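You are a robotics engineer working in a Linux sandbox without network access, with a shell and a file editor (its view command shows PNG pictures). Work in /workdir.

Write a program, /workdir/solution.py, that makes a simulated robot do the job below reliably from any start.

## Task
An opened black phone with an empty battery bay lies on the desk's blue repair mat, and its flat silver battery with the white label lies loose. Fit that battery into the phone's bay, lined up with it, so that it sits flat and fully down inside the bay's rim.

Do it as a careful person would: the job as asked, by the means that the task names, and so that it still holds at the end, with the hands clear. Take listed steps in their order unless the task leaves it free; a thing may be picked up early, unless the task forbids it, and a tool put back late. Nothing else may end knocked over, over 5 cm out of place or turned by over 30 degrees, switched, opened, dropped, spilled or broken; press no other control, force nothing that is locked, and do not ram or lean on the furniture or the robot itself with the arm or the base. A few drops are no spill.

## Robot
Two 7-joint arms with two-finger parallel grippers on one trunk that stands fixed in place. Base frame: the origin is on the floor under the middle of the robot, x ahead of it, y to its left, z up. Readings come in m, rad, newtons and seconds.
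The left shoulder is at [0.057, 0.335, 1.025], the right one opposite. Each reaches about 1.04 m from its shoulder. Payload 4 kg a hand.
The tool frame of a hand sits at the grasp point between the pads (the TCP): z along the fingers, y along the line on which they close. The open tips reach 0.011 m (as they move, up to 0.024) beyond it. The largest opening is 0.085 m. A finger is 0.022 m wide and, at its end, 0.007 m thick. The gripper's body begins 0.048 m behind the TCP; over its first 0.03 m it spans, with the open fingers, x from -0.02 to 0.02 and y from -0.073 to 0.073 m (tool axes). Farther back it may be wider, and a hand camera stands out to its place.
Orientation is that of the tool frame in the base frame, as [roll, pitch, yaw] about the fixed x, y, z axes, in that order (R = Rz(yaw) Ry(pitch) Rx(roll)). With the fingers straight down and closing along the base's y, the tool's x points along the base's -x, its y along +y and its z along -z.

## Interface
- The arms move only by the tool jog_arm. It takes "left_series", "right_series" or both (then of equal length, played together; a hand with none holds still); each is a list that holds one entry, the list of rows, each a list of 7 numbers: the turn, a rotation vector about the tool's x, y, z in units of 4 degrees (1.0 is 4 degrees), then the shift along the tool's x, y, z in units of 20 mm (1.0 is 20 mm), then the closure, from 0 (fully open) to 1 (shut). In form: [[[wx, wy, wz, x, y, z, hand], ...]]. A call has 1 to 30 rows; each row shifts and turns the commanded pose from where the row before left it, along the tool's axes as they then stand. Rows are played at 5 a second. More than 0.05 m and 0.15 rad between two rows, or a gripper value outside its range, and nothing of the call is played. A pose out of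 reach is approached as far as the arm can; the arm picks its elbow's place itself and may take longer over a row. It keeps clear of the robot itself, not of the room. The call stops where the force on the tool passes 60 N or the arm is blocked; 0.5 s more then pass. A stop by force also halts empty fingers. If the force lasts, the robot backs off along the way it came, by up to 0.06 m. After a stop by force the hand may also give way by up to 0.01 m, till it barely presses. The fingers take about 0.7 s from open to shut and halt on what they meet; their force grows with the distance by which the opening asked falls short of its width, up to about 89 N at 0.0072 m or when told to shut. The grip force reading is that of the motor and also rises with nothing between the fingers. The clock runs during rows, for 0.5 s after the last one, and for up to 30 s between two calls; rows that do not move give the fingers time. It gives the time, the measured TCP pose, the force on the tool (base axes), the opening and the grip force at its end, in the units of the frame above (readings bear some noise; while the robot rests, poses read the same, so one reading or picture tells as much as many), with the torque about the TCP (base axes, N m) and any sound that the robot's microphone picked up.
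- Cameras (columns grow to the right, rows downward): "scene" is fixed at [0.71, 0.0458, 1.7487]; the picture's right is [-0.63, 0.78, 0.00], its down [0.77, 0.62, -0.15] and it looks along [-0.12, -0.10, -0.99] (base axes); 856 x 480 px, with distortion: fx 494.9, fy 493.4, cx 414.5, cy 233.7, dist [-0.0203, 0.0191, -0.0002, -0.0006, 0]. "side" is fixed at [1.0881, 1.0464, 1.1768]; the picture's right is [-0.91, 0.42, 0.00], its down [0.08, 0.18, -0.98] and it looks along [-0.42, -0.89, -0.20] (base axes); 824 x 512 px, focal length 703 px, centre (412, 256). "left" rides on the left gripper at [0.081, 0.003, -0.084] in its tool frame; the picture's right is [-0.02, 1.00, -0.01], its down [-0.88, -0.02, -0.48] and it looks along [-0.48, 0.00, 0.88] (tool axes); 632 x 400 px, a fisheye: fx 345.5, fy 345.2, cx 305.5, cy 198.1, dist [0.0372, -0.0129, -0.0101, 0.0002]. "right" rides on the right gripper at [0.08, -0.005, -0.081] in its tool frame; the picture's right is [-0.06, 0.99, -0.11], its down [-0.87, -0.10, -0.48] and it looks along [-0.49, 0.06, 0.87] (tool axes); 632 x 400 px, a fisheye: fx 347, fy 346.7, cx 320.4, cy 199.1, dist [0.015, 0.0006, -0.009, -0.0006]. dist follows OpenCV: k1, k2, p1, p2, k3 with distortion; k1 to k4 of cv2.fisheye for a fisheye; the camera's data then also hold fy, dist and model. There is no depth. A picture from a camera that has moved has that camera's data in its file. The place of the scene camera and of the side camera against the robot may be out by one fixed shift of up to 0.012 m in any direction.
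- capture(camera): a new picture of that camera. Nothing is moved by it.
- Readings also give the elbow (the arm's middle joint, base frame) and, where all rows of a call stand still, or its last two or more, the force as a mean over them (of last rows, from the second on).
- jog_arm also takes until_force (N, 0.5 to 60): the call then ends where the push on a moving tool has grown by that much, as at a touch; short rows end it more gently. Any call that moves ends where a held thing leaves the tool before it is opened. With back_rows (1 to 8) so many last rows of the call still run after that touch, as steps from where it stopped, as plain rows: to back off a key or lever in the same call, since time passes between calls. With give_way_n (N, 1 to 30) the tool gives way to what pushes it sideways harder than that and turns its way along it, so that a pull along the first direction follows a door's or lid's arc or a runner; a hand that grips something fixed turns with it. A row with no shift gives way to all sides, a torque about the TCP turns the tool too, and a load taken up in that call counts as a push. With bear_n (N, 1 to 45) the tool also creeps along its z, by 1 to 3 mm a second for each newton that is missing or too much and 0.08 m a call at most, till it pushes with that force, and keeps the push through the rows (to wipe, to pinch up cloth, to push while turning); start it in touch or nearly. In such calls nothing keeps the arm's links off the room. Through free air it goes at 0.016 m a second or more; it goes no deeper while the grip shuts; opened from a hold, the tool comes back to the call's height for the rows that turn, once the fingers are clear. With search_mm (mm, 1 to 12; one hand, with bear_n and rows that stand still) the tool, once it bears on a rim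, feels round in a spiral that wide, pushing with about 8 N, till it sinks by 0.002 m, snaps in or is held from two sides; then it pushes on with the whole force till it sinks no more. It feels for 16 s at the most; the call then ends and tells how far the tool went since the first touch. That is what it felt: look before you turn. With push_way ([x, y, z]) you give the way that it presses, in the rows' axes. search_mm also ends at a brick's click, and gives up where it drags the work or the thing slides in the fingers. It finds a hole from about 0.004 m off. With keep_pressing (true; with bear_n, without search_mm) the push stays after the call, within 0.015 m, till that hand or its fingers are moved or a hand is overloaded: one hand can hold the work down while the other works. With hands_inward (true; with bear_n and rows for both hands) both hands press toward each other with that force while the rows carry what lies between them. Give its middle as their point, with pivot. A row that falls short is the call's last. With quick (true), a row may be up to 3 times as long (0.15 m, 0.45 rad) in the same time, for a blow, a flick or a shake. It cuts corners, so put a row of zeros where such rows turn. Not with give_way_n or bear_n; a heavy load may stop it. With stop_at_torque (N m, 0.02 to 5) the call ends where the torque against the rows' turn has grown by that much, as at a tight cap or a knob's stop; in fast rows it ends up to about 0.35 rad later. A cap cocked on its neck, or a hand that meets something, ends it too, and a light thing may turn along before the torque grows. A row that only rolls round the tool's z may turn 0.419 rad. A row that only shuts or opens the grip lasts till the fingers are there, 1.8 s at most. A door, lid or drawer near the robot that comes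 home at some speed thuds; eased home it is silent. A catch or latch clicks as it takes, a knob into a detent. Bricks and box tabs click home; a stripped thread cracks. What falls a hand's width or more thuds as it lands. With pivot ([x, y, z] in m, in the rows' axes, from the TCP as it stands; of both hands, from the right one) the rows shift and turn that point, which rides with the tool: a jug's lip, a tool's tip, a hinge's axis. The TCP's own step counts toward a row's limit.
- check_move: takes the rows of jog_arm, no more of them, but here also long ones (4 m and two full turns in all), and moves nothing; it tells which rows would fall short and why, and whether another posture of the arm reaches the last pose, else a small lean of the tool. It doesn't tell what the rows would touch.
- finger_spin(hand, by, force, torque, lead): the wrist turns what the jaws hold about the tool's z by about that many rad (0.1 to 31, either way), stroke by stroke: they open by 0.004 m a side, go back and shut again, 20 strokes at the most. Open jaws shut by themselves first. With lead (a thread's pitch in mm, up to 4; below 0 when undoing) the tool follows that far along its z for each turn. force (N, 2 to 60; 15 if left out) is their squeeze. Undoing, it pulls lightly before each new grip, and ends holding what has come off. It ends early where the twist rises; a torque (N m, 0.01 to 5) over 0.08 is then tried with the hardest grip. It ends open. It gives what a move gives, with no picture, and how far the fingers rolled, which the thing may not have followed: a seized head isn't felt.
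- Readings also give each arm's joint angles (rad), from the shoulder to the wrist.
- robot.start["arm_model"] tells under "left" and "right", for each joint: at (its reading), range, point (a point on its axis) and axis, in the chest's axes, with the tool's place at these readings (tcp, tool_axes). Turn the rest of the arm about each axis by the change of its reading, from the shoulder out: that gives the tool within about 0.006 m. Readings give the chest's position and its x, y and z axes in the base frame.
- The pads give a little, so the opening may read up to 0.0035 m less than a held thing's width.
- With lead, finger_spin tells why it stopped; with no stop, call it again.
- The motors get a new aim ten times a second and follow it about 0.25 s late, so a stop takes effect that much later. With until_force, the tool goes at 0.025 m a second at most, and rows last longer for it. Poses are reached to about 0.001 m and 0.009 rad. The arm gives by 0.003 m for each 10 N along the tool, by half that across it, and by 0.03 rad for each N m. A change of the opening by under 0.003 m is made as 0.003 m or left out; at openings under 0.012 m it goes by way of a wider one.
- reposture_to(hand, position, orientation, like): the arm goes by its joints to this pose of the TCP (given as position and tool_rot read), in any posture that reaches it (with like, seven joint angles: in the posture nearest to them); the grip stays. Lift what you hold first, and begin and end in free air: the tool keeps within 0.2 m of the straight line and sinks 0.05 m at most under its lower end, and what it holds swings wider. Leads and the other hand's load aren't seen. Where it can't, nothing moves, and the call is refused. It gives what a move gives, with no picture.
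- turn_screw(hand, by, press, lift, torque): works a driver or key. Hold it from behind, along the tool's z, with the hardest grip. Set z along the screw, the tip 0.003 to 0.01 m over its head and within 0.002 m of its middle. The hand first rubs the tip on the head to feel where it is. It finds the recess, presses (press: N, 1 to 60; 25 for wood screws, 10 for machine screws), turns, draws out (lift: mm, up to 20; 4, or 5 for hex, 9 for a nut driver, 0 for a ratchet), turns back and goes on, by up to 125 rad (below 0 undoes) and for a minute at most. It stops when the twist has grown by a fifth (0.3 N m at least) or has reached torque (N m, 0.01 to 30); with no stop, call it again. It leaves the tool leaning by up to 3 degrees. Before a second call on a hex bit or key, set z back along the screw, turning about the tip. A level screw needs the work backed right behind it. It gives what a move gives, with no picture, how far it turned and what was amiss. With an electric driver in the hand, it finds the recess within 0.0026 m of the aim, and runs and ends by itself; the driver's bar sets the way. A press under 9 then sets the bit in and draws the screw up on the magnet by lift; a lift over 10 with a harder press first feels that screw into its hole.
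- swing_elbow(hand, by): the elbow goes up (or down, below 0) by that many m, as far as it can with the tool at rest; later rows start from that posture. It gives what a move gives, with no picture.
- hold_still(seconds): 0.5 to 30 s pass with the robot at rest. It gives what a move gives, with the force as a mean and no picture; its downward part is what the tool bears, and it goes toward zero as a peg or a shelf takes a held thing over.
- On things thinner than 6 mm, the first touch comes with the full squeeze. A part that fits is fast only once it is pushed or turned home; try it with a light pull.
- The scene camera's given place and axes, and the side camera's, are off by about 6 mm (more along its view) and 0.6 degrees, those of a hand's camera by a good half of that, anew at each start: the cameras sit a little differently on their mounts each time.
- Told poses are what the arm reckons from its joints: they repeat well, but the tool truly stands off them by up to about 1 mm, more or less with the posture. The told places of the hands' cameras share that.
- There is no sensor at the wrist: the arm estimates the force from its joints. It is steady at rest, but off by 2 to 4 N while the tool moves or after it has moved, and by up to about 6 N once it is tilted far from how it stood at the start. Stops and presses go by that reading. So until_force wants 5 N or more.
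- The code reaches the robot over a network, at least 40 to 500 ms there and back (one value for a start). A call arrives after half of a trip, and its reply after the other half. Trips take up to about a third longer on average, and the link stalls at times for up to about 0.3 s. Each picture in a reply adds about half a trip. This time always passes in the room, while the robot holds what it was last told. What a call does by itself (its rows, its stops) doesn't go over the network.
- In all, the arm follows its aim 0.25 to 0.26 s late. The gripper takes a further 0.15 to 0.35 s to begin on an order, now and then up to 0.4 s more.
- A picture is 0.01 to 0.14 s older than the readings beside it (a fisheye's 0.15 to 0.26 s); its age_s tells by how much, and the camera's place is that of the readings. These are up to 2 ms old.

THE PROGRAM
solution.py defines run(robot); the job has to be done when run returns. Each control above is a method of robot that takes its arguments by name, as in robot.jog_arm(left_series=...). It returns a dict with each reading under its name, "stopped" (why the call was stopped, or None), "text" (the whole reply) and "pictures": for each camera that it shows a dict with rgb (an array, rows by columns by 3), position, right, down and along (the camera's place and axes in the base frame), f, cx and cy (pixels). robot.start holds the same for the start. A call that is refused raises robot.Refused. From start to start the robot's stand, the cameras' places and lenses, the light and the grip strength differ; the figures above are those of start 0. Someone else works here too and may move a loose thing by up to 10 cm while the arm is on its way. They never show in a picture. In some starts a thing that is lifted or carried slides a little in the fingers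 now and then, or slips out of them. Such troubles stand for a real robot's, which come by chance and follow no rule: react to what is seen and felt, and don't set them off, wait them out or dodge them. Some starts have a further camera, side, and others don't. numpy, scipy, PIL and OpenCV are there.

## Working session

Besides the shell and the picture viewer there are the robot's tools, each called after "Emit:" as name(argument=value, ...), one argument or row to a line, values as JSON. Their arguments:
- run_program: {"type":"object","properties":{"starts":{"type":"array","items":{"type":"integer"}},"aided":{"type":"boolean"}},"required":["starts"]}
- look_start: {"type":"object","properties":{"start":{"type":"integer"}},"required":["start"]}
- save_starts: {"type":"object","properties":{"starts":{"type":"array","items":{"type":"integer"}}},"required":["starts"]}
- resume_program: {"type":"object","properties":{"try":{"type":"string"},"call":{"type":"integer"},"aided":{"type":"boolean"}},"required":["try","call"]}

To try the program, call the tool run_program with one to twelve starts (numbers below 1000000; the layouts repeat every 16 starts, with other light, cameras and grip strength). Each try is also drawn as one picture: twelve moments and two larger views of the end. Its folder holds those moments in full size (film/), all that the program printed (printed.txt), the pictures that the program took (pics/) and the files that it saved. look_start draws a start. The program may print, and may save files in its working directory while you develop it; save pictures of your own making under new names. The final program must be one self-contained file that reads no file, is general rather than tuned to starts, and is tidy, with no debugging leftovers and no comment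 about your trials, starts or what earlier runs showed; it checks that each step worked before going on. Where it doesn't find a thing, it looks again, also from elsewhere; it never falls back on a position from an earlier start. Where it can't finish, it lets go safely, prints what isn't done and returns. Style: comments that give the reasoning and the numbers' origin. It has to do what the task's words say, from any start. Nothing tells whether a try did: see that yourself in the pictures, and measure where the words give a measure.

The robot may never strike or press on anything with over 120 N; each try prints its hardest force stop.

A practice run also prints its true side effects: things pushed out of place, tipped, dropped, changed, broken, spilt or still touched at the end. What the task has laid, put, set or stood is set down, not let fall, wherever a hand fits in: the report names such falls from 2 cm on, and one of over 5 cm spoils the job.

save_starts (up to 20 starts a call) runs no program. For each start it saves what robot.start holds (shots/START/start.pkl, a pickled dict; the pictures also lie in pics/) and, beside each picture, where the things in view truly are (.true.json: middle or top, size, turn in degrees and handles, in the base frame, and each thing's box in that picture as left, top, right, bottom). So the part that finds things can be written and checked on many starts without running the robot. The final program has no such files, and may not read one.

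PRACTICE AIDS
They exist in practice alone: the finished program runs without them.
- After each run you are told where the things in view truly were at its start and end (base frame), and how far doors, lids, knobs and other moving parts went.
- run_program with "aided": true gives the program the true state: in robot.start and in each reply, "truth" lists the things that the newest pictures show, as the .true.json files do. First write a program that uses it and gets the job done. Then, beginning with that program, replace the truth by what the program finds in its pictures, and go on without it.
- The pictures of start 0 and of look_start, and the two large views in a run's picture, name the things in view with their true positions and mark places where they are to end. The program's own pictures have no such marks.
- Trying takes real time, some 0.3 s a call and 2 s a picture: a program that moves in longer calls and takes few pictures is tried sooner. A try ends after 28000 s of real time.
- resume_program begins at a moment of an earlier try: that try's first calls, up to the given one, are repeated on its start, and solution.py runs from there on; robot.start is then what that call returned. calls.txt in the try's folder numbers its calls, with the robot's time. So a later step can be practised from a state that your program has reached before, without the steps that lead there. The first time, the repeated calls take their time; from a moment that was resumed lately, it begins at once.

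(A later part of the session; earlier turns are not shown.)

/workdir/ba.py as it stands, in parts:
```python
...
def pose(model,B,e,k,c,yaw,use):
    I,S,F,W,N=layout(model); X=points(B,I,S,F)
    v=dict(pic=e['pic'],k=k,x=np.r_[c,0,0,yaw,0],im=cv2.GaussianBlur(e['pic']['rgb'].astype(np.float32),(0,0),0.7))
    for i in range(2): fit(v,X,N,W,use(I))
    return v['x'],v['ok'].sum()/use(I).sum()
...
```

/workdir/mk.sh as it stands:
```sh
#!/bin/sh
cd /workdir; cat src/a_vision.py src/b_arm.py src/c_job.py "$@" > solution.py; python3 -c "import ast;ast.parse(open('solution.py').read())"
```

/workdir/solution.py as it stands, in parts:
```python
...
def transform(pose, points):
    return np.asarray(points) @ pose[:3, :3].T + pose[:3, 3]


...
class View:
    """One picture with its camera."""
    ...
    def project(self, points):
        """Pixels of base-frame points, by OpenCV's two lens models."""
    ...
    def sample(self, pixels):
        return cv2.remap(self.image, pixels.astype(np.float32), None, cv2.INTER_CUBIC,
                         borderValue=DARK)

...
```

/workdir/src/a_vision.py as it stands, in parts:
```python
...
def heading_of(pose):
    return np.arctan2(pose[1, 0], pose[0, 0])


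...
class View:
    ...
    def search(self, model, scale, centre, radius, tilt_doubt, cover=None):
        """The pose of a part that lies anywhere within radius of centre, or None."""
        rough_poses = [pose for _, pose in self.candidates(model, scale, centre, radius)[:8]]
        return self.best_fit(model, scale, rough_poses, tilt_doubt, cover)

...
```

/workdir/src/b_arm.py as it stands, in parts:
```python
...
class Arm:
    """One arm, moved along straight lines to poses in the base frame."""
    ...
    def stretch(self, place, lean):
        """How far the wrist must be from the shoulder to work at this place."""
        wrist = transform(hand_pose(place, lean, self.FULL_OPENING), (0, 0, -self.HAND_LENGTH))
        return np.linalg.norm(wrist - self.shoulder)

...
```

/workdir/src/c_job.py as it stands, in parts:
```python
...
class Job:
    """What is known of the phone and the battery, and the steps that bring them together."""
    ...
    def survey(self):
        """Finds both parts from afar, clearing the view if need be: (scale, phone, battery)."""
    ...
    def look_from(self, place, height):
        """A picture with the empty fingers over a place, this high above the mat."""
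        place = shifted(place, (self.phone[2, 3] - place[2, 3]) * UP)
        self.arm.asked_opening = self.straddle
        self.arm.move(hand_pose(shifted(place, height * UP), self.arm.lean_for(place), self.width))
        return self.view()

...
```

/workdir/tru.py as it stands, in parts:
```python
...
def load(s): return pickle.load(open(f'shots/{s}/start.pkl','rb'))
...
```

```bash
cd /workdir && cat tru.py | head -30; python3 - <<'E'
import pickle,glob,numpy as np
np.set_printoptions(precision=2,suppress=True,linewidth=200)
for f in sorted(glob.glob('shots/*/start.pkl'),key=lambda s:int(s.split('/')[1])):
    d=pickle.load(open(f,'rb'))
    print(f.split('/')[1],np.array(d['left_joint angles']),np.array(d['right_joint angles']),np.array(d['right_position']))
E
```

```text
import json,pickle,sys,glob,os
def truth(s):
    T={}
    for f in glob.glob(f'shots/{s}/pics/*.true.json'):
        for t in json.load(open(f))['things']:
            T.setdefault(t['name'],t)
    return T
def load(s): return pickle.load(open(f'shots/{s}/start.pkl','rb'))
def starts(): return sorted(int(x) for x in os.listdir('shots'))
if __name__=='__main__':
  for s in starts():
    T=truth(s); d=load(s)
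    print(s, list(d['pictures']), d['left_position'], d['right_position'], d['pictures']['scene']['position'], d['pictures']['scene']['rgb'].shape,d['pictures']['scene']['f'])
    for n in ['old phone battery',"phone's battery bay",'opened phone']:
        print('    ',{k:v for k,v in T.get(n,{}).items() if k!='box'})
0 [-0.5   0.51 -1.12  1.45  0.46  1.47  2.52] [ 0.02  0.27 -0.55  1.39  0.14  1.52  2.58] [ 0.43 -0.16  1.11]
1 [-0.72  0.46 -1.55  1.52  0.46  1.61  2.33] [-0.1   0.23 -0.62  1.41  0.14  1.54  2.62] [ 0.42 -0.18  1.12]
2 [ 0.07  0.29 -0.53  1.42  0.15  1.47  2.56] [-0.02  0.3  -0.62  1.51  0.18  1.38  2.53] [ 0.43 -0.16  1.06]
3 [ 0.16  0.35 -0.52  1.27  0.17  1.57  2.49] [-0.24  0.22 -0.73  1.57  0.15  1.41  2.64] [ 0.41 -0.2   1.08]
4 [-0.02  0.59 -0.65  1.44  0.36  1.24  2.48] [-0.46  0.54 -1.11  1.45  0.48  1.44  2.49] [ 0.49 -0.24  1.04]
5 [-0.05  0.57 -0.69  1.39  0.36  1.31  2.48] [-0.44  0.78 -1.08  1.39  0.68  1.37  2.5 ] [ 0.56 -0.27  0.96]
6 [-0.26  0.62 -0.6   1.43  0.36  1.2   2.75] [ 0.04  0.6  -0.64  1.34  0.36  1.31  2.46] [ 0.53 -0.13  0.98]
7 [-0.06  0.14  0.5   1.4  -0.07  1.62 -2.59] [0.83 0.38 0.   1.36 0.   1.4  2.31] [0.38 0.01 1.05]
8 [-0.17  0.22 -0.7   1.34  0.14  1.63  2.63] [-0.29  0.53 -0.97  1.35  0.43  1.48  2.49] [ 0.5  -0.2   1.06]
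9 [-0.04  0.53 -0.68  1.29  0.33  1.43  2.52] [-0.38  0.76 -1.    1.33  0.63  1.38  2.53] [ 0.57 -0.26  0.97]
10 [ 0.01  0.36 -0.67  1.47  0.23  1.39  2.45] [-0.59  0.65 -1.36  1.52  0.64  1.49  2.36] [ 0.48 -0.25  1.03]
11 [-0.02  0.28  0.61  1.72 -0.17  1.19 -2.47] [ 0.88  0.52 -0.02  1.45  0.01  1.17  2.24] [0.37 0.06 0.96]
12 [-0.31  0.62 -1.    1.52  0.54  1.3   2.4 ] [-0.1   0.52 -0.74  1.32  0.35  1.43  2.52] [ 0.52 -0.17  1.04]
13 [ 0.02  0.62 -0.66  1.38  0.38  1.27  2.44] [-0.37  0.58 -1.07  1.44  0.51  1.42  2.44] [ 0.5  -0.21  1.03]
14 [-0.23  0.2  -0.69  1.54  0.13  1.45  2.67] [-0.39  0.43 -0.86  1.51  0.33  1.35  2.65] [ 0.48 -0.25  1.03]
15 [-0.02  0.35 -0.68  1.51  0.23  1.35  2.46] [-0.68  0.33 -1.34  1.52  0.33  1.54  2.48] [ 0.4  -0.22  1.11]
16 [ 0.05  0.1  -0.27  1.55  0.03  1.49  2.83] [-0.17  0.25 -0.72  1.48  0.17  1.47  2.59] [ 0.42 -0.18  1.09]
17 [-0.33  0.17 -0.77  1.52  0.12  1.49  2.7 ] [-0.33  0.45 -0.88  1.38  0.34  1.47  2.61] [ 0.49 -0.23  1.07]
18 [-0.    0.26 -0.56  1.42  0.14  1.5   2.59] [-0.19  0.3  -0.83  1.43  0.22  1.5   2.51] [ 0.43 -0.17  1.1 ]
19 [ 0.04  0.25 -0.5   1.37  0.12  1.55  2.61] [-0.5   0.55 -1.19  1.42  0.5   1.51  2.48] [ 0.49 -0.24  1.06]
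20 [-0.33  0.67 -0.81  1.37  0.48  1.3   2.64] [-0.17  0.58 -0.83  1.44  0.43  1.31  2.46] [ 0.51 -0.18  0.99]
21 [-0.23  0.48 -0.82  1.37  0.35  1.44  2.57] [-0.41  0.62 -1.13  1.5   0.57  1.38  2.38] [ 0.5  -0.22  1.01]
22 [ 0.67  0.66  1.2   1.59 -0.63  1.33 -2.53] [-0.08  0.54 -0.74  1.31  0.36  1.43  2.5 ] [ 0.52 -0.16  1.04]
23 [-0.47  0.35  0.33  1.4  -0.11  1.41 -2.35] [ 0.92  0.47  0.03  0.97 -0.01  1.7   2.25] [0.37 0.07 1.13]
24 [ 0.16  0.13 -0.18  1.38  0.02  1.64  2.81] [ 0.    0.3  -0.63  1.34  0.18  1.55  2.53] [ 0.43 -0.15  1.11]
25 [-0.21  0.58 -0.89  1.43  0.45  1.35  2.44] [-0.55  0.64 -1.26  1.58  0.62  1.38  2.37] [ 0.48 -0.25  1.  ]
26 [-0.12  0.59 -0.78  1.44  0.42  1.28  2.45] [-0.58  0.57 -1.16  1.43  0.52  1.48  2.57] [ 0.5  -0.29  1.05]
27 [-0.15  0.47  0.67  1.35 -0.29  1.41 -2.33] [ 0.83  0.44 -0.01  1.51  0.    1.2   2.31] [0.38 0.02 0.98]
28 [-0.45  0.7  -0.99  1.4   0.59  1.35  2.59] [-0.54  0.56 -1.25  1.43  0.54  1.52  2.45] [ 0.48 -0.25  1.06]
29 [-0.1   0.64 -0.81  1.45  0.47  1.25  2.4 ] [-0.51  0.77 -1.18  1.47  0.72  1.38  2.44] [ 0.54 -0.28  0.96]
30 [ 0.05  0.32 -0.56  1.49  0.17  1.38  2.52] [-0.14  0.27 -0.74  1.34  0.18  1.6   2.57] [ 0.43 -0.18  1.13]
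31 [-0.01  0.31 -0.62  1.48  0.18  1.41  2.52] [-0.07  0.23 -0.59  1.34  0.12  1.61  2.63] [ 0.42 -0.18  1.14]
32 [-0.69  0.72 -1.57  1.51  0.72  1.61  2.31] [-0.4   0.53 -1.06  1.4   0.46  1.47  2.5 ] [ 0.5  -0.22  1.05]
33 [-0.63  0.55 -1.36  1.36  0.54  1.64  2.48] [ 0.23  0.33 -0.41  1.22  0.13  1.62  2.53] [ 0.44 -0.12  1.13]
34 [-0.34  0.27 -0.94  1.42  0.22  1.56  2.56] [-0.17  0.26 -0.71  1.53  0.17  1.42  2.59] [ 0.42 -0.19  1.08]
35 [ 0.05  0.3  -0.57  1.37  0.16  1.51  2.53] [-0.38  0.44 -0.92  1.39  0.34  1.48  2.62] [ 0.49 -0.24  1.07]
200 [-0.02  0.17 -0.44  1.43  0.07  1.56  2.72] [-0.02  0.32 -0.66  1.41  0.2   1.48  2.5 ] [ 0.44 -0.15  1.09]
201 [-0.16  0.57 -0.75  1.52  0.41  1.21  2.48] [ 0.53  0.63  0.9   1.4  -0.49  1.34 -2.76] [ 0.57 -0.32  0.98]
202 [-0.12  0.59 -0.76  1.45  0.41  1.26  2.45] [-0.4   0.76 -1.03  1.36  0.64  1.38  2.52] [ 0.57 -0.27  0.97]
210 [ 0.04  0.29 -0.56  1.4   0.15  1.5   2.56] [-0.24  0.2  -0.72  1.4   0.13  1.59  2.67] [ 0.41 -0.21  1.14]
305 [ 2.38 -0.62  1.64  1.55  0.62  1.55  2.4 ] [-0.32  0.55 -1.02  1.36  0.46  1.48  2.47] [ 0.5  -0.2   1.05]
307 [-0.04  0.3  -0.64  1.51  0.18  1.39  2.53] [ 2.25 -0.42  1.44  1.48  0.42  1.7   2.39] [ 0.4  -0.23  1.15]
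308 [-0.01  0.36 -0.67  1.51  0.23  1.35  2.46] [-0.68  0.62 -1.4   1.53  0.61  1.51  2.41] [ 0.47 -0.27  1.05]
311 [-0.03  0.12  0.5   1.4  -0.06  1.63 -2.63] [ 0.87  0.41  0.02  1.23 -0.01  1.5   2.29] [0.38 0.03 1.08]
1000 [-0.06  0.36 -0.76  1.43  0.24  1.46  2.45] [-0.04  0.33 -0.73  1.32  0.22  1.57  2.48] [ 0.44 -0.15  1.12]
1001 [-0.2   0.55 -0.76  1.55  0.4   1.2   2.51] [-0.57  0.75 -1.15  1.44  0.69  1.39  2.54] [ 0.55 -0.31  0.97]
1002 [-0.15  0.53 -0.78  1.38  0.37  1.38  2.52] [-0.39  0.53 -0.94  1.59  0.45  1.25  2.51] [ 0.49 -0.24  0.98]
1003 [-0.36  0.25  0.37  1.71 -0.1   1.2  -2.39] [ 0.81  0.45 -0.01  1.59  0.01  1.11  2.32] [0.38 0.01 0.95]
1004 [-0.23  0.47 -0.77  1.41  0.33  1.39  2.6 ] [-0.08  0.34 -0.73  1.49  0.23  1.41  2.48] [ 0.43 -0.15  1.06]
1005 [ 0.02  0.64 -0.7   1.36  0.41  1.28  2.4 ] [-0.4   0.52 -0.93  1.6   0.43  1.25  2.53] [ 0.49 -0.24  0.98]
1006 [-0.22  0.19 -0.68  1.49  0.12  1.5   2.68] [-0.15  0.26 -0.72  1.44  0.17  1.51  2.58] [ 0.42 -0.18  1.1 ]
1007 [ 0.    0.5  -0.58  1.29  0.27  1.42  2.58] [-0.62  0.53 -1.29  1.43  0.51  1.55  2.5 ] [ 0.47 -0.27  1.08]
50008 [-0.19  0.21 -0.66  1.57  0.13  1.41  2.67] [-0.24  0.21 -0.73  1.49  0.14  1.49  2.65] [ 0.41 -0.2   1.1 ]
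50009 [-0.2   0.44 -0.73  1.36  0.29  1.45  2.63] [-0.67  0.68 -1.34  1.41  0.66  1.55  2.53] [ 0.51 -0.32  1.05]
50010 [-0.37  0.48 -0.86  1.58  0.38  1.25  2.59] [-0.47  0.54 -1.12  1.45  0.48  1.45  2.49] [ 0.49 -0.24  1.04]
50011 [-0.05  0.55  0.69  1.35 -0.35  1.36 -2.41] [ 0.89  0.51 -0.    1.44  0.    1.2   2.25] [0.37 0.06 0.97]
50012 [-0.22  0.47 -0.7   1.54  0.31  1.24  2.62] [-0.15  0.57 -0.8   1.43  0.41  1.31  2.47] [ 0.51 -0.18  0.99]
50013 [ 0.02  0.57 -0.64  1.32  0.34  1.36  2.48] [-0.49  0.55 -1.14  1.49  0.5   1.42  2.47] [ 0.49 -0.24  1.03]
50014 [-0.59  0.45 -1.43  1.48  0.44  1.6   2.33] [-0.02  0.28 -0.62  1.35  0.16  1.56  2.55] [ 0.43 -0.16  1.12]
50015 [ 0.07  0.33 -0.58  1.4   0.18  1.47  2.51] [ 0.02  0.29 -0.59  1.31  0.16  1.59  2.55] [ 0.43 -0.15  1.13]
900000 [-0.01  0.25 -0.55  1.42  0.13  1.51  2.61] [ 0.09  0.33 -0.56  1.33  0.17  1.53  2.51] [ 0.44 -0.13  1.1 ]
900001 [-0.12  0.32 -0.77  1.4   0.22  1.51  2.5 ] [ 0.02  0.4  -0.71  1.45  0.26  1.39  2.4 ] [ 0.44 -0.12  1.05]
900003 [ 0.17  0.34 -0.49  1.35  0.16  1.49  2.5 ] [-0.47  0.37 -1.18  1.53  0.34  1.47  2.42] [ 0.42 -0.19  1.08]
900007 [-0.73 -0.11 -0.21  1.67 -0.02  1.58 -2.61] [0.83 0.37 0.   1.25 0.   1.52 2.32] [0.38 0.01 1.09]
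```

```bash
cd /workdir && python3 - <<'E'
from tru import *
import numpy as np
np.set_printoptions(precision=2,suppress=True,linewidth=200)
d=load(0)
for h in ('left','right'):
    m=d['arm_model'][h]
    print(h,{k:np.array(v).tolist() for k,v in m.items()})
E
python3 kin.py; ls runs | tail -8
```

```text
left {'at': [-0.50231, 0.50929, -1.12102, 1.4481, 0.45815, 1.46573, 2.52567], 'range': [[-3.05433, 3.05433], [-2.19911, 2.19911], [-3.05433, 3.05433], [0.03491, 2.53073], [-3.05433, 3.05433], [-2.04204, 2.04204], [-3.05433, 3.05433]], 'point': [[0.06, 0.33, -0.1284], [0.0574, 0.3347, 0.0], [0.1443, 0.3897, 0.1837], [0.2311, 0.4342, 0.3702], [0.3975, 0.3099, 0.3514], [0.4835, 0.249, 0.3404], [0.4836, 0.2489, 0.1729]], 'axis': [[0.0, 0.0, -1.0], [-0.4814, 0.8765, 0.0], [0.4274, 0.2347, 0.8731], [0.4798, 0.7596, -0.4391], [0.8128, -0.5733, -0.1035], [0.5765, 0.8171, 0.001], [0.0017, 0.0, -1.0]], 'slides': [False, False, False, False, False, False, False], 'tcp': [0.4839, 0.2489, 0.0309], 'tool_axes': [[-1.0, -0.0016, -0.0017], [-0.0016, 1.0, 0.0], [0.0017, 0.0, -1.0]]}
right {'at': [0.02426, 0.26773, -0.54576, 1.39242, 0.13823, 1.51809, 2.58012], 'range': [[-3.05433, 3.05433], [-2.19911, 2.19911], [-3.05433, 3.05433], [0.03491, 2.53073], [-3.05433, 3.05433], [-2.04204, 2.04204], [-3.05433, 3.05433]], 'point': [[0.06, -0.33, -0.1284], [0.0601, -0.3354, 0.0], [0.1159, -0.3404, 0.2029], [0.1682, -0.3337, 0.4066], [0.3411, -0.2175, 0.3968], [0.4306, -0.1611, 0.3914], [0.4307, -0.1608, 0.2239]], 'axis': [[0.0, 0.0, 1.0], [-0.0243, 0.9997, 0.0], [-0.2644, -0.0064, -0.9644], [-0.5212, 0.8423, 0.1373], [-0.8455, -0.5316, 0.0514], [-0.5323, 0.8466, -0.0003], [-0.0012, -0.0004, 1.0]], 'slides': [False, False, False, False, False, False, False], 'tcp': [0.4309, -0.1608, 0.0819],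 'tool_axes': [[-1.0, 0.0001, -0.0012], [0.0001, 1.0, 0.0004], [0.0012, 0.0004, -1.0]]}
0 [None, 26, 41, 10] right [ 0.02  0.27 -0.55  1.39  0.14  1.52  2.58] [ 0.31  1.34 -0.49  0.44  0.25  0.74  0.37] [ 0.45 -0.21  1.12]
1 [None, 20, 36, 6] right [-0.1   0.23 -0.63  1.41  0.14  1.54  2.62] [ 0.25  1.26 -0.56  0.65  0.32  0.65  0.35] [ 0.45 -0.24  1.16]
2 [None, 28, 26, 0] right [-0.02  0.3  -0.62  1.51  0.18  1.38  2.53] [ 0.11  1.1  -0.57  1.01  0.37  0.48  0.25] [ 0.43 -0.3   1.22]
3 [None, None, 36, 5] right [-0.24  0.22 -0.73  1.57  0.15  1.41  2.64] [ 0.13  1.24 -0.6   0.66  0.36  0.67  0.34] [ 0.45 -0.28  1.16]
4 [None, None, 28, 0] right [-0.46  0.54 -1.11  1.45  0.48  1.44  2.49] [ 0.02  1.38 -0.87  0.9   0.83  0.49  0.16] [ 0.47 -0.33  1.11]
5 [None, None, 22, 0] right [-0.44  0.78 -1.08  1.39  0.68  1.37  2.5 ] [-0.08  1.35 -0.91  1.05  1.01  0.45 -0.02] [ 0.47 -0.37  1.12]
6 [37, 0, 41, 12] right [ 0.04  0.6  -0.64  1.34  0.36  1.31  2.46] [ 0.38  1.49 -0.68  0.42  0.42  0.66  0.42] [ 0.45 -0.18  1.06]
7 [0, 0, None, 52] left [-0.06  0.14  0.5   1.4  -0.07  1.62 -2.59] [ 0.39  1.04  1.04  1.58 -0.34  0.59 -0.99] [0.4  0.2  1.23]
8 [None, 11, 27, 0] right [-0.29  0.53 -0.97  1.35  0.43  1.48  2.49] [ 0.08  1.17 -0.81  0.97  0.72  0.57  0.08] [ 0.45 -0.31  1.19]
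9 [None, None, 23, 0] right [-0.38  0.76 -1.    1.34  0.63  1.38  2.53] [-0.04  1.29 -0.79  1.06  0.93  0.4  -0.08] [ 0.46 -0.35  1.15]
10 [None, None, 23, 0] right [-0.59  0.65 -1.36  1.52  0.64  1.49  2.36] [-0.04  1.37 -1.01  1.03  1.14  0.52 -0.08] [ 0.47 -0.35  1.11]
11 [0, 0, None, 52] left [-0.02  0.28  0.61  1.72 -0.17  1.19 -2.47] [ 0.44  1.25  1.02  1.63 -0.57  0.48 -0.98] [0.43 0.17 1.15]
12 [None, 23, 26, 0] right [-0.1   0.52 -0.74  1.32  0.35  1.43  2.52] [ 0.1   1.27 -0.67  0.97  0.58  0.41  0.21] [ 0.46 -0.3   1.15]
13 [None, None, 18, 0] right [-0.37  0.58 -1.07  1.44  0.51  1.42  2.44] [-0.02  1.21 -0.66  1.19  0.84  0.29 -0.1 ] [ 0.45 -0.35  1.18]
14 [None, None, 31, 0] right [-0.4   0.43 -0.86  1.51  0.33  1.35  2.65] [ 0.07  1.26 -0.77  0.82  0.58  0.59  0.29] [ 0.46 -0.31  1.16]
15 [None, None, 30, 0] right [-0.68  0.33 -1.34  1.52  0.32  1.54  2.49] [ 0.04  1.28 -0.93  0.87  0.81  0.63  0.16] [ 0.46 -0.32  1.15]
011_start210
012_start304
012_start305
012_start306
012_start307
012_start308
012_start311
013_start307
```

View /workdir/start0/pics/000_side.png

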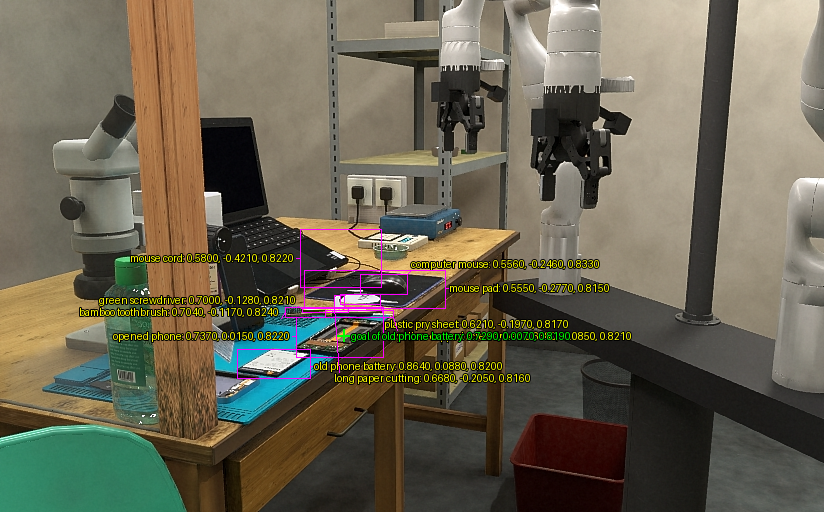

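```bash
cd /workdir && cat > src/x_exp.py <<'E'


def run(robot):
    np.set_printoptions(precision=2, suppress=True)
    j = Job(robot)
    j.scale, j.phone, j.battery = j.survey()
    a = j.arm = min(j.arms, key=lambda arm: max(arm.stretch(p, Arm.LEANS[-1]) for p in (j.phone, j.battery)))
    print(a.side, robot.start[a.side + '_joint angles'])
    try:
        r = robot.reposture_to(hand=a.side, position=[float(x) for x in a.pose[:3, 3]], orientation=[np.pi, 0.0, float(heading_of(j.phone))], like=[0, 0.5, 0, 1.4, 0, 1.4, 0])
        a.read(r)
        print(r['time_s'], r[a.side + '_joint angles'], r['stopped'], r['text'][:200])
    except robot.Refused as e:
        print('REFUSED', e)
        return
    rd = a.read
    def read(r): rd(r); print(r['time_s'], r[a.side + '_joint angles'], r[a.side + '_elbow'])
    a.read = read
    j.look_from(j.phone, j.HIGH_LOOK)
    j.look_from(j.battery, j.LOW_LOOK)
E
./mk.sh src/x_exp.py
```

```text
(no output)
```

Emit:
run_program(
  starts=[307,201,311],
)

```text
start 307: the program ran to its end; ended at 18 s after 6 calls; force stops 0; side effects: none; picture: runs/015_start307/film.png
truly, at the start (base frame, m): old phone battery middle [0.874, 0.001, 0.84], turned -139.0 degrees; phone's battery bay top [0.729, -0.074, 0.84], turned -139.0 degrees; computer mouse middle [0.534, -0.324, 0.854], turned -135.0 degrees; mouse wheel middle [0.553, -0.343, 0.858], turned to 0.0 degrees (shut 0.0, open 360.0); curved paper cutting middle [0.565, -0.231, 0.837], its own corners [[0.551, -0.218, 0.837], [0.546, -0.22, 0.837], [0.574, -0.251, 0.837], [0.584, -0.239, 0.837]], 100% lying open; mouse pad middle [0.531, -0.356, 0.835], turned -139.0 degrees; plastic pry sheet middle [0.604, -0.278, 0.837], its own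 corners [[0.61, -0.244, 0.837], [0.57, -0.274, 0.837], [0.618, -0.324, 0.837], [0.649, -0.285, 0.837]], 100% lying open; pointed paper cutting middle [0.589, -0.345, 0.837], its own corners [[0.579, -0.332, 0.837], [0.569, -0.342, 0.837], [0.602, -0.354, 0.837], [0.603, -0.353, 0.837]], 100% lying open; long paper cutting middle [0.652, -0.289, 0.836], its own corners [[0.653, -0.247, 0.834], [0.629, -0.324, 0.837], [0.642, -0.323, 0.837], [0.67, -0.265, 0.834]], 100% lying open; yellow-capped screwdriver middle [0.661, -0.165, 0.842], turned 153.0 degrees; mouse cord middle [0.547, -0.506, 0.842]; green screwdriver middle [0.691, -0.212, 0.842], turned 156.0 degrees; bamboo toothbrush middle [0.695, -0.2, 0.845], turned -21.0 degrees; opened phone middle [0.738, -0.066, 0.843], turned -139.0 degrees
truly, at the end (base frame, m): old phone battery middle [0.857, 0.026, 0.84], turned -141.0 degrees; phone's battery bay top [0.729, -0.074, 0.84], turned -139.0 degrees; silicone repair mat middle [0.895, -0.102, 0.84], turned -138.0 degrees; bubble wrap sleeve middle [0.971, -0.099, 0.896], its own corners [[0.932, -0.032, 0.839], [0.9, -0.131, 0.839], [1.009, -0.165, 0.956], [1.04, -0.067, 0.956]], 76% lying open; phone back cover middle [1.0, 0.024, 0.842], turned -139.0 degrees; SIM tray middle [1.002, 0.046, 0.84], turned -150.0 degrees; opened phone middle [0.738, -0.066, 0.843], turned -139.0 degrees; red and black screwdriver middle [0.899, -0.054, 0.724], turned -51.0 degrees; cased phone middle [0.876, -0.173, 0.922], turned -137.0 degrees; black sanding block middle [0.875, -0.062, 0.722], turned -139.0 degrees; blunt opening lever middle [0.921, -0.051, 0.718], turned -49.0 degrees; white tool tray middle [0.901, -0.063, 0.723], turned -139.0 degrees; steel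 tweezers middle [0.934, -0.048, 0.721], turned -49.0 degrees; flux bottle cap middle [0.972, -0.178, 0.891], turned -139.0 degrees; flux bottle middle [0.972, -0.178, 0.869], turned -139.0 degrees; spare logic board middle [1.05, -0.083, 0.839], turned -136.0 degrees
truly, parts that move: mouse wheel turns from 0 (shut) to 360 (open) degrees: 0 at the start, 0 to 0 on the way, 0 at the end; column clamp knob turns from 0 (shut) to 90 (open) degrees: 0 at the start, 0 to 0 on the way, 0 at the end; microscope focus block slides from -91 (shut) to 108 (open) mm: -0.2 at the start, -0.2 to -0.2 on the way, -0.2 at the end; focus knob turns from -108 (shut) to 360 (open) degrees: -4.6 at the start, -4.6 to -4.6 on the way, -4.6 at the end
right [2.246, -0.422, 1.443, 1.48, 0.422, 1.703, 2.388]
9.8 [0.131, 0.087, -0.159, 1.447, 0.014, 1.607, 0.431] None time_s: 9.8
left_position: [0.4312, 0.1593, 1.0629]
left_tool_rot: [3.141, 0.0, 3.141]
left_ft_force: [0.5, -0.3, 0.2]
left_torque: [0.11, 0.19, 0.03]
left_width: 0.0851
left_grip_force: 0.1
left_join
14.9 [0.195, 0.771, -0.185, 1.021, -0.049, 0.958, 0.429] [0.3478, -0.278, 1.327]
18.0 [0.257, 1.222, -0.204, 0.45, -0.079, 0.899, 0.473] [0.443, -0.2351, 1.17]

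start 201: the program ran to its end; ended at 21 s after 6 calls; force stops 0; side effects: none; picture: runs/015_start201/film.png
truly, at the start (base frame, m): old phone battery middle [0.824, -0.029, 0.75], turned -140.0 degrees; phone's battery bay top [0.693, -0.095, 0.749], turned -140.0 degrees; mouse wheel middle [0.532, -0.334, 0.765], turned to -0.0 degrees (shut 0.0, open 360.0); computer mouse middle [0.516, -0.316, 0.762], turned -136.0 degrees; pointed paper cutting middle [0.565, -0.336, 0.747], its own corners [[0.556, -0.324, 0.747], [0.547, -0.333, 0.747], [0.577, -0.344, 0.747], [0.577, -0.343, 0.747]], 100% lying open; plastic pry sheet middle [0.579, -0.276, 0.747], its own corners [[0.585, -0.245, 0.747], [0.549, -0.273, 0.747], [0.591, -0.318, 0.747], [0.619, -0.283, 0.747]], 100% lying open; mouse pad middle [0.513, -0.345, 0.745], turned -140.0 degrees; long paper cutting middle [0.622, -0.286, 0.746], its own corners [[0.623, -0.249, 0.744], [0.601, -0.318, 0.747], [0.612, -0.317, 0.747], [0.639, -0.265, 0.744]], 100% lying open; curved paper cutting middle [0.544, -0.234, 0.747], its own corners [[0.532, -0.222, 0.747], [0.528, -0.224, 0.747], [0.552, -0.252, 0.747], [0.562, -0.241, 0.747]], 100% lying open; laptop's Space key middle [0.701, -0.471, 0.815], slid to -0.0 (shut 0.0, open 0.001); laptop middle [0.685, -0.482, 0.806], turned -140.0 degrees; laptop's AltGr key middle [0.653, -0.512, 0.815], slid to -0.0 (shut 0.0, open 0.001); green screwdriver middle [0.657, -0.218, 0.751], turned 156.0 degrees; laptop's Alt key middle [0.749, -0.431, 0.815], slid to -0.0 (shut 0.0, open 0.001); laptop's B key middle [0.707, -0.491, 0.822], slid to -0.0 (shut 0.0, open 0.001); laptop's V key middle [0.723, -0.477, 0.822], slid to -0.0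 (shut 0.0, open 0.001)
truly, at the end (base frame, m): old phone battery middle [0.824, -0.029, 0.75], turned -140.0 degrees; phone's battery bay top [0.693, -0.095, 0.749], turned -140.0 degrees; silicone repair mat middle [0.841, -0.122, 0.749], turned -139.0 degrees; phone back cover middle [0.938, -0.01, 0.751], turned -139.0 degrees; SIM tray middle [0.94, 0.009, 0.749], turned -151.0 degrees; bubble wrap sleeve middle [0.91, -0.12, 0.8], its own corners [[0.875, -0.06, 0.749], [0.846, -0.147, 0.749], [0.943, -0.18, 0.853], [0.972, -0.092, 0.854]], 77% lying open; opened phone middle [0.701, -0.088, 0.752], turned -140.0 degrees; cased phone middle [0.823, -0.185, 0.819], turned -138.0 degrees; spare logic board middle [0.981, -0.107, 0.748], turned -137.0 degrees; camera module middle [0.994, -0.088, 0.749], turned 50.0 degrees; flux bottle cap middle [0.91, -0.191, 0.795], turned -140.0 degrees; alcohol bottle middle [1.003, 0.056, 0.83], turned -50.0 degrees; flux bottle middle [0.91, -0.191, 0.776], turned -140.0 degrees; spare charging board middle [1.019, -0.07, 0.749], turned -162.0 degrees; chip middle [0.769, -0.206, 0.748], turned -140.0 degrees; board cover plate middle [1.032, -0.049, 0.751], turned -146.0 degrees
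truly, parts that move: mouse wheel turns from 0 (shut) to 360 (open) degrees: -0 at the start, -0 to -0 on the way, -0 at the end; laptop's Space key slides from 0 (shut) to 1 (open) mm: -0 at the start, -0 to -0 on the way, -0 at the end; laptop's AltGr key slides from 0 (shut) to 1 (open) mm: -0 at the start, -0 to -0 on the way, -0 at the end; laptop's Alt key slides from 0 (shut) to 1 (open) mm: -0 at the start, -0 to -0 on the way, -0 at the end; laptop's B key slides from 0 (shut) to 1 (open) mm: -0 at the start, -0 to -0 on the way, -0 at the end; laptop's V key slides from 0 (shut) to 1 (open) mm: -0 at the start, -0 to -0 on the way, -0 at the end; column clamp knob turns from 0 (shut) to 90 (open) degrees: 0 at the start, 0 to 0 on the way, 0 at the end; microscope focus block slides from -82 (shut) to 96 (open) mm: -0.1 at the start, -0.1 to -0.1 on the way, -0.1 at the end
right [0.527, 0.628, 0.897, 1.403, -0.492, 1.34, -2.758]
13.5 [-0.201, 0.555, -0.372, 1.363, 0.202, 1.26, 0.504] None time_s: 13.5
left_position: [0.5103, 0.1867, 0.9626]
left_tool_rot: [3.141, 0.0, 3.141]
left_ft_force: [-0.1, 0.6, 0.4]
left_torque: [-0.09, 0.05, -0.02]
left_width: 0.0853
left_grip_force: 0.0
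left_j
17.5 [0.073, 0.803, -0.405, 1.316, 0.208, 0.658, 0.253] [0.3611, -0.314, 1.3189]
20.5 [0.248, 1.297, -0.361, 0.497, 0.215, 0.958, 0.33] [0.4537, -0.237, 1.141]

start 311: the program ran to its end; ended at 17 s after 6 calls; force stops 0; side effects: none; picture: runs/015_start311/film.png
truly, at the start (base frame, m): old phone battery middle [0.604, 0.615, 0.831], turned -97.0 degrees; phone's battery bay top [0.549, 0.466, 0.831], turned -97.0 degrees; computer mouse middle [0.574, 0.159, 0.845], turned -93.0 degrees; mouse wheel middle [0.6, 0.157, 0.848], turned to 0.0 degrees (shut 0.0, open 360.0); mouse pad middle [0.593, 0.134, 0.827], turned -97.0 degrees; opened phone middle [0.551, 0.477, 0.834], turned -97.0 degrees; curved paper cutting middle [0.535, 0.245, 0.828], its own corners [[0.516, 0.246, 0.828], [0.514, 0.241, 0.828], [0.554, 0.237, 0.828], [0.554, 0.252, 0.828]], 100% lying open; pointed paper cutting middle [0.626, 0.181, 0.828], its own corners [[0.611, 0.183, 0.828], [0.611, 0.168, 0.828], [0.642, 0.184, 0.828], [0.642, 0.185, 0.828]], 100% lying open; yellow-capped screwdriver middle [0.56, 0.356, 0.833], turned -165.0 degrees; plastic pry sheet middle [0.594, 0.238, 0.828], its own corners [[0.576, 0.266, 0.828], [0.567, 0.218, 0.828], [0.634, 0.213, 0.828], [0.631, 0.262, 0.828]], 100% lying open; cased phone middle [0.719, 0.491, 0.911], turned -95.0 degrees; mouse cord middle [0.703, 0.036, 0.833]; bamboo toothbrush middle [0.608, 0.353, 0.835], turned 22.0 degrees; glass dish middle [0.648, -0.166, 0.839], turned -97.0 degrees; column clamp knob middle [0.781, 0.46, 0.995], turned to 0.0 degrees (shut 0.0, open 90.0); green screwdriver middle [0.612, 0.342, 0.833], turned -161.0 degrees
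truly, at the end (base frame, m): old phone battery middle [0.604, 0.615, 0.831], turned -97.0 degrees; phone's battery bay top [0.549, 0.466, 0.831], turned -97.0 degrees; silicone repair mat middle [0.687, 0.555, 0.831], turned -95.0 degrees; phone back cover middle [0.68, 0.714, 0.832], turned -96.0 degrees; SIM tray middle [0.667, 0.732, 0.83], turned -108.0 degrees; bubble wrap sleeve middle [0.74, 0.607, 0.886], its own corners [[0.667, 0.629, 0.83], [0.709, 0.538, 0.83], [0.81, 0.584, 0.943], [0.768, 0.676, 0.944]], 77% lying open; opened phone middle [0.551, 0.477, 0.834], turned -97.0 degrees; cased phone middle [0.719, 0.491, 0.911], turned -95.0 degrees; spare logic board middle [0.786, 0.67, 0.83], turned -94.0 degrees; camera module middle [0.783, 0.695, 0.83], turned 93.0 degrees; flux bottle cap middle [0.792, 0.551, 0.881], turned -97.0 degrees; flux bottle middle [0.792, 0.551, 0.859], turned -97.0 degrees; chip middle [0.692, 0.435, 0.829], turned -97.0 degrees; alcohol bottle middle [0.683, 0.816, 0.912], turned -7.0 degrees; left desk drawer middle [0.723, 0.517, 0.723], slid to 0.0 (shut 0.0, open 0.324); spare charging board middle [0.789, 0.728, 0.83], turned -119.0 degrees
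truly, parts that move: mouse wheel turns from 0 (shut) to 360 (open) degrees: 0 at the start, 0 to 0 on the way, 0 at the end; column clamp knob turns from 0 (shut) to 90 (open) degrees: 0 at the start, 0 to 0 on the way, 0 at the end; microscope focus block slides from -89 (shut) to 105 (open) mm: -0.1 at the start, -0.1 to -0.1 on the way, -0.1 at the end; focus knob turns from -108 (shut) to 360 (open) degrees: -3.2 at the start, -3.2 to -3.2 on the way, -3.2 at the end; left desk drawer slides from 0 (shut) to 324 (open) mm: 0 at the start, 0 to 0 on the way, 0 at the end
left [-0.026, 0.122, 0.496, 1.401, -0.058, 1.634, -2.627]
9.5 [0.25, 0.138, 0.84, 1.412, -0.108, 1.637, -0.873] None time_s: 9.5
left_position: [0.3896, 0.4864, 1.1512]
left_tool_rot: [3.138, 0.004, 1.452]
left_ft_force: [0.7, 0.3, 0.0]
left_torque: [-0.06, 0.21, 0.04]
left_width: 0.0852
left_grip_force: 0.1
left_jo
13.1 [0.469, 0.576, 0.773, 1.613, 0.035, 0.956, -1.276] [0.2711, 0.2308, 1.375]
16.4 [0.051, 0.831, 0.632, 1.422, -0.093, 0.78, -1.03] [0.373, 0.3209, 1.3059]
```

View /workdir/runs/015_start307/film.png

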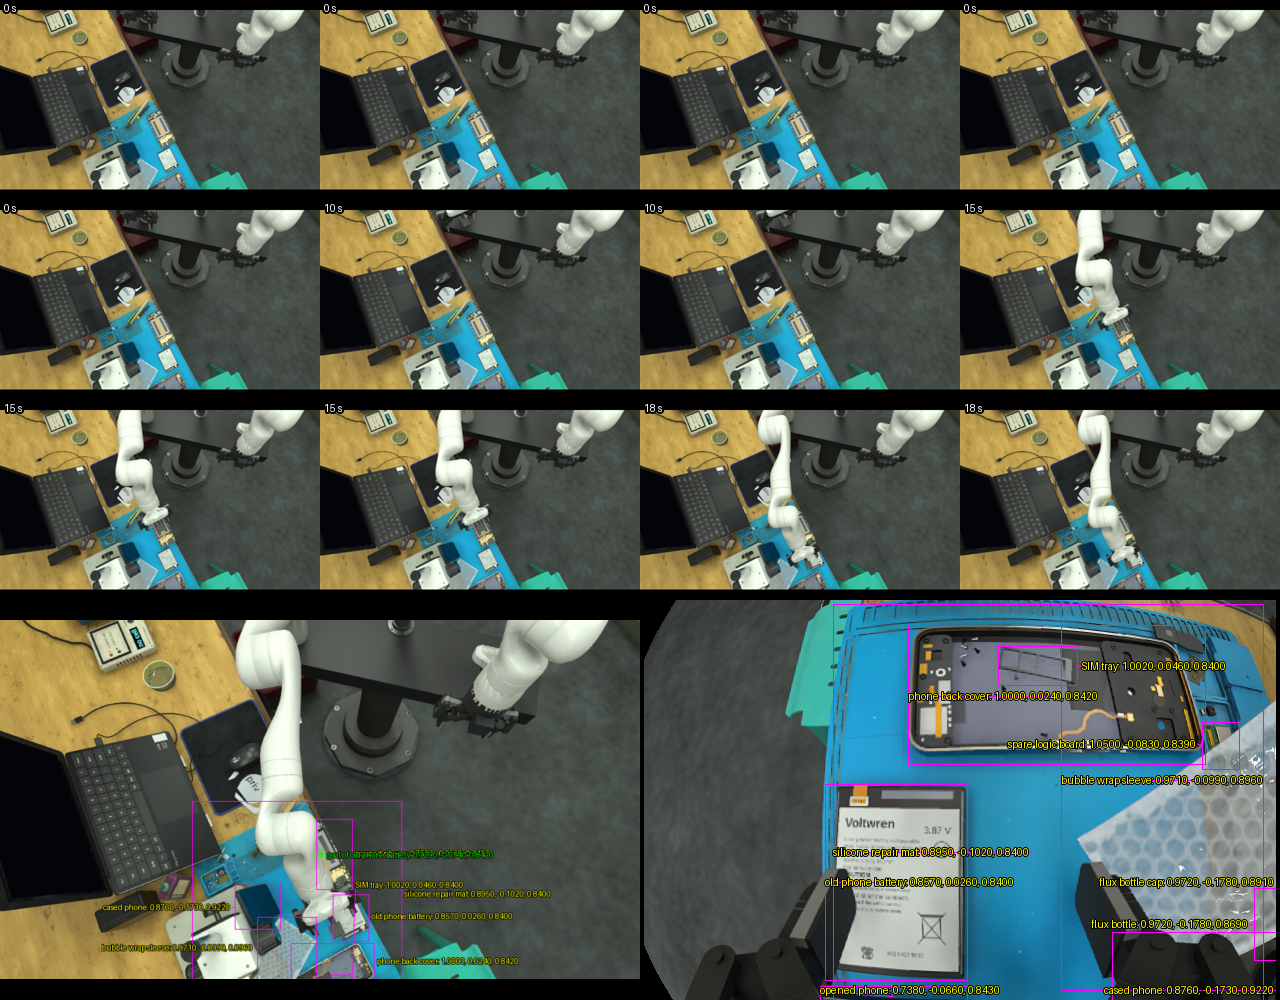

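```bash
cd /workdir && python3 - <<'E'
import glob,re
for f in sorted(glob.glob('runs/*/trace.txt')):
    L=open(f).read().split('\n'); k=None; out=[]
    for i,l in enumerate(L):
        m=re.search(r' k (\d\.\d+)',l)
        if m: k=float(m.group(1))
        if l.rstrip().endswith('> carry') and k:
            m=re.search(r'w ([\d.]+) g ([\d.]+)',L[i-1])
            if m: out.append('W %.1f read %+.1f g %s'%(63*k,float(m.group(1))-63*k,m.group(2)))
        if 'left the tool' in l:
            m=re.search(r'w ([\d.]+) g ([\d.]+)',l)
            if m: out.append('SLIP read %+.1f g %s'%(float(m.group(1))-63*k,m.group(2)))
    print(f.split('/')[1],out)
E
```

```text
009_start101 ['W 59.6 read +0.6 g 22.8']
009_start103 ['W 65.3 read +0.8 g 33.5']
009_start96 ['W 65.1 read +0.2 g 19.9']
010_start200 ['W 66.8 read -0.4 g 23.5', 'SLIP read -6.0 g 0.0', 'W 66.8 read +0.4 g 30.5']
010_start201 []
010_start202 ['W 59.5 read +0.5 g 18.5', 'SLIP read -8.3 g 0.1']
010_start203 ['W 58.0 read +0.5 g 29.4']
010_start204 ['W 60.7 read +0.0 g 18.4']
010_start205 ['W 59.5 read +0.1 g 34.6']
010_start206 ['W 65.3 read +0.3 g 43.1']
010_start207 ['W 66.7 read -0.2 g 44.7']
010_start209 ['W 65.8 read +0.2 g 21.6']
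010_start210 ['W 67.2 read +0.5 g 29.3', 'SLIP read -4.7 g 0.1', 'W 67.2 read +0.5 g 29.0', 'SLIP read -4.7 g 0.1', 'W 67.2 read +0.9 g 30.1', 'SLIP read -5.0 g 0.1', 'W 67.2 read +0.5 g 31.1']
011_start200 ['W 66.7 read +0.5 g 40.0']
011_start201 ['W 60.4 read +0.5 g 20.4']
011_start202 ['W 59.4 read +0.6 g 22.5']
011_start210 ['W 67.2 read +0.5 g 34.6']
012_start304 ['W 65.1 read +0.1 g 34.7']
012_start305 ['W 65.6 read +0.8 g 33.0', 'SLIP read -5.6 g 0.1', 'W 65.6 read +0.8 g 32.6', 'SLIP read -5.2 g 0.7']
012_start306 ['W 67.0 read +0.5 g 62.4']
012_start307 []
012_start308 ['W 58.0 read +0.3 g 71.0', 'SLIP read -8.7 g 0.0']
012_start311 ['W 65.4 read +0.6 g 60.5']
```

```bash
cd /workdir && ./mk.sh && cat > plan.py <<'E'
import sys,numpy as np,cv2
from tru import *
import solution as S
import pickle,glob
d=load(200); v=S.View(d['pictures']['scene']); k,ph,ba=v.survey()
pics=pickle.load(open(sorted(glob.glob('runs/*start200/pics.pkl'))[-1],'rb'))
out=[]
for vv in (v,S.View(pics[1])):
    x,y=np.meshgrid(np.arange(-200,340,0.6),np.arange(120,-260,-0.6))
    P=S.transform(ph,np.stack([x,y,0*x],-1)*1e-3*k)
    im=np.clip(vv.sample(vv.project(P)),0,255).astype(np.uint8).copy()
    for g in range(-200,340,50): cv2.putText(im,str(g),(int((g+200)/0.6),12),0,0.4,(255,255,0)); cv2.line(im,(int((g+200)/0.6),12),(int((g+200)/0.6),25),(255,255,0))
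    for g in range(-250,120,50): cv2.putText(im,str(g),(2,int((120-g)/0.6)),0,0.4,(255,255,0)); cv2.line(im,(0,int((120-g)/0.6)),(30,int((120-g)/0.6)),(255,255,0))
    out.append(im)
cv2.imwrite('plan_free.png',np.vstack(out)[...,::-1])
E
python3 plan.py
```

```text
(no output)
```

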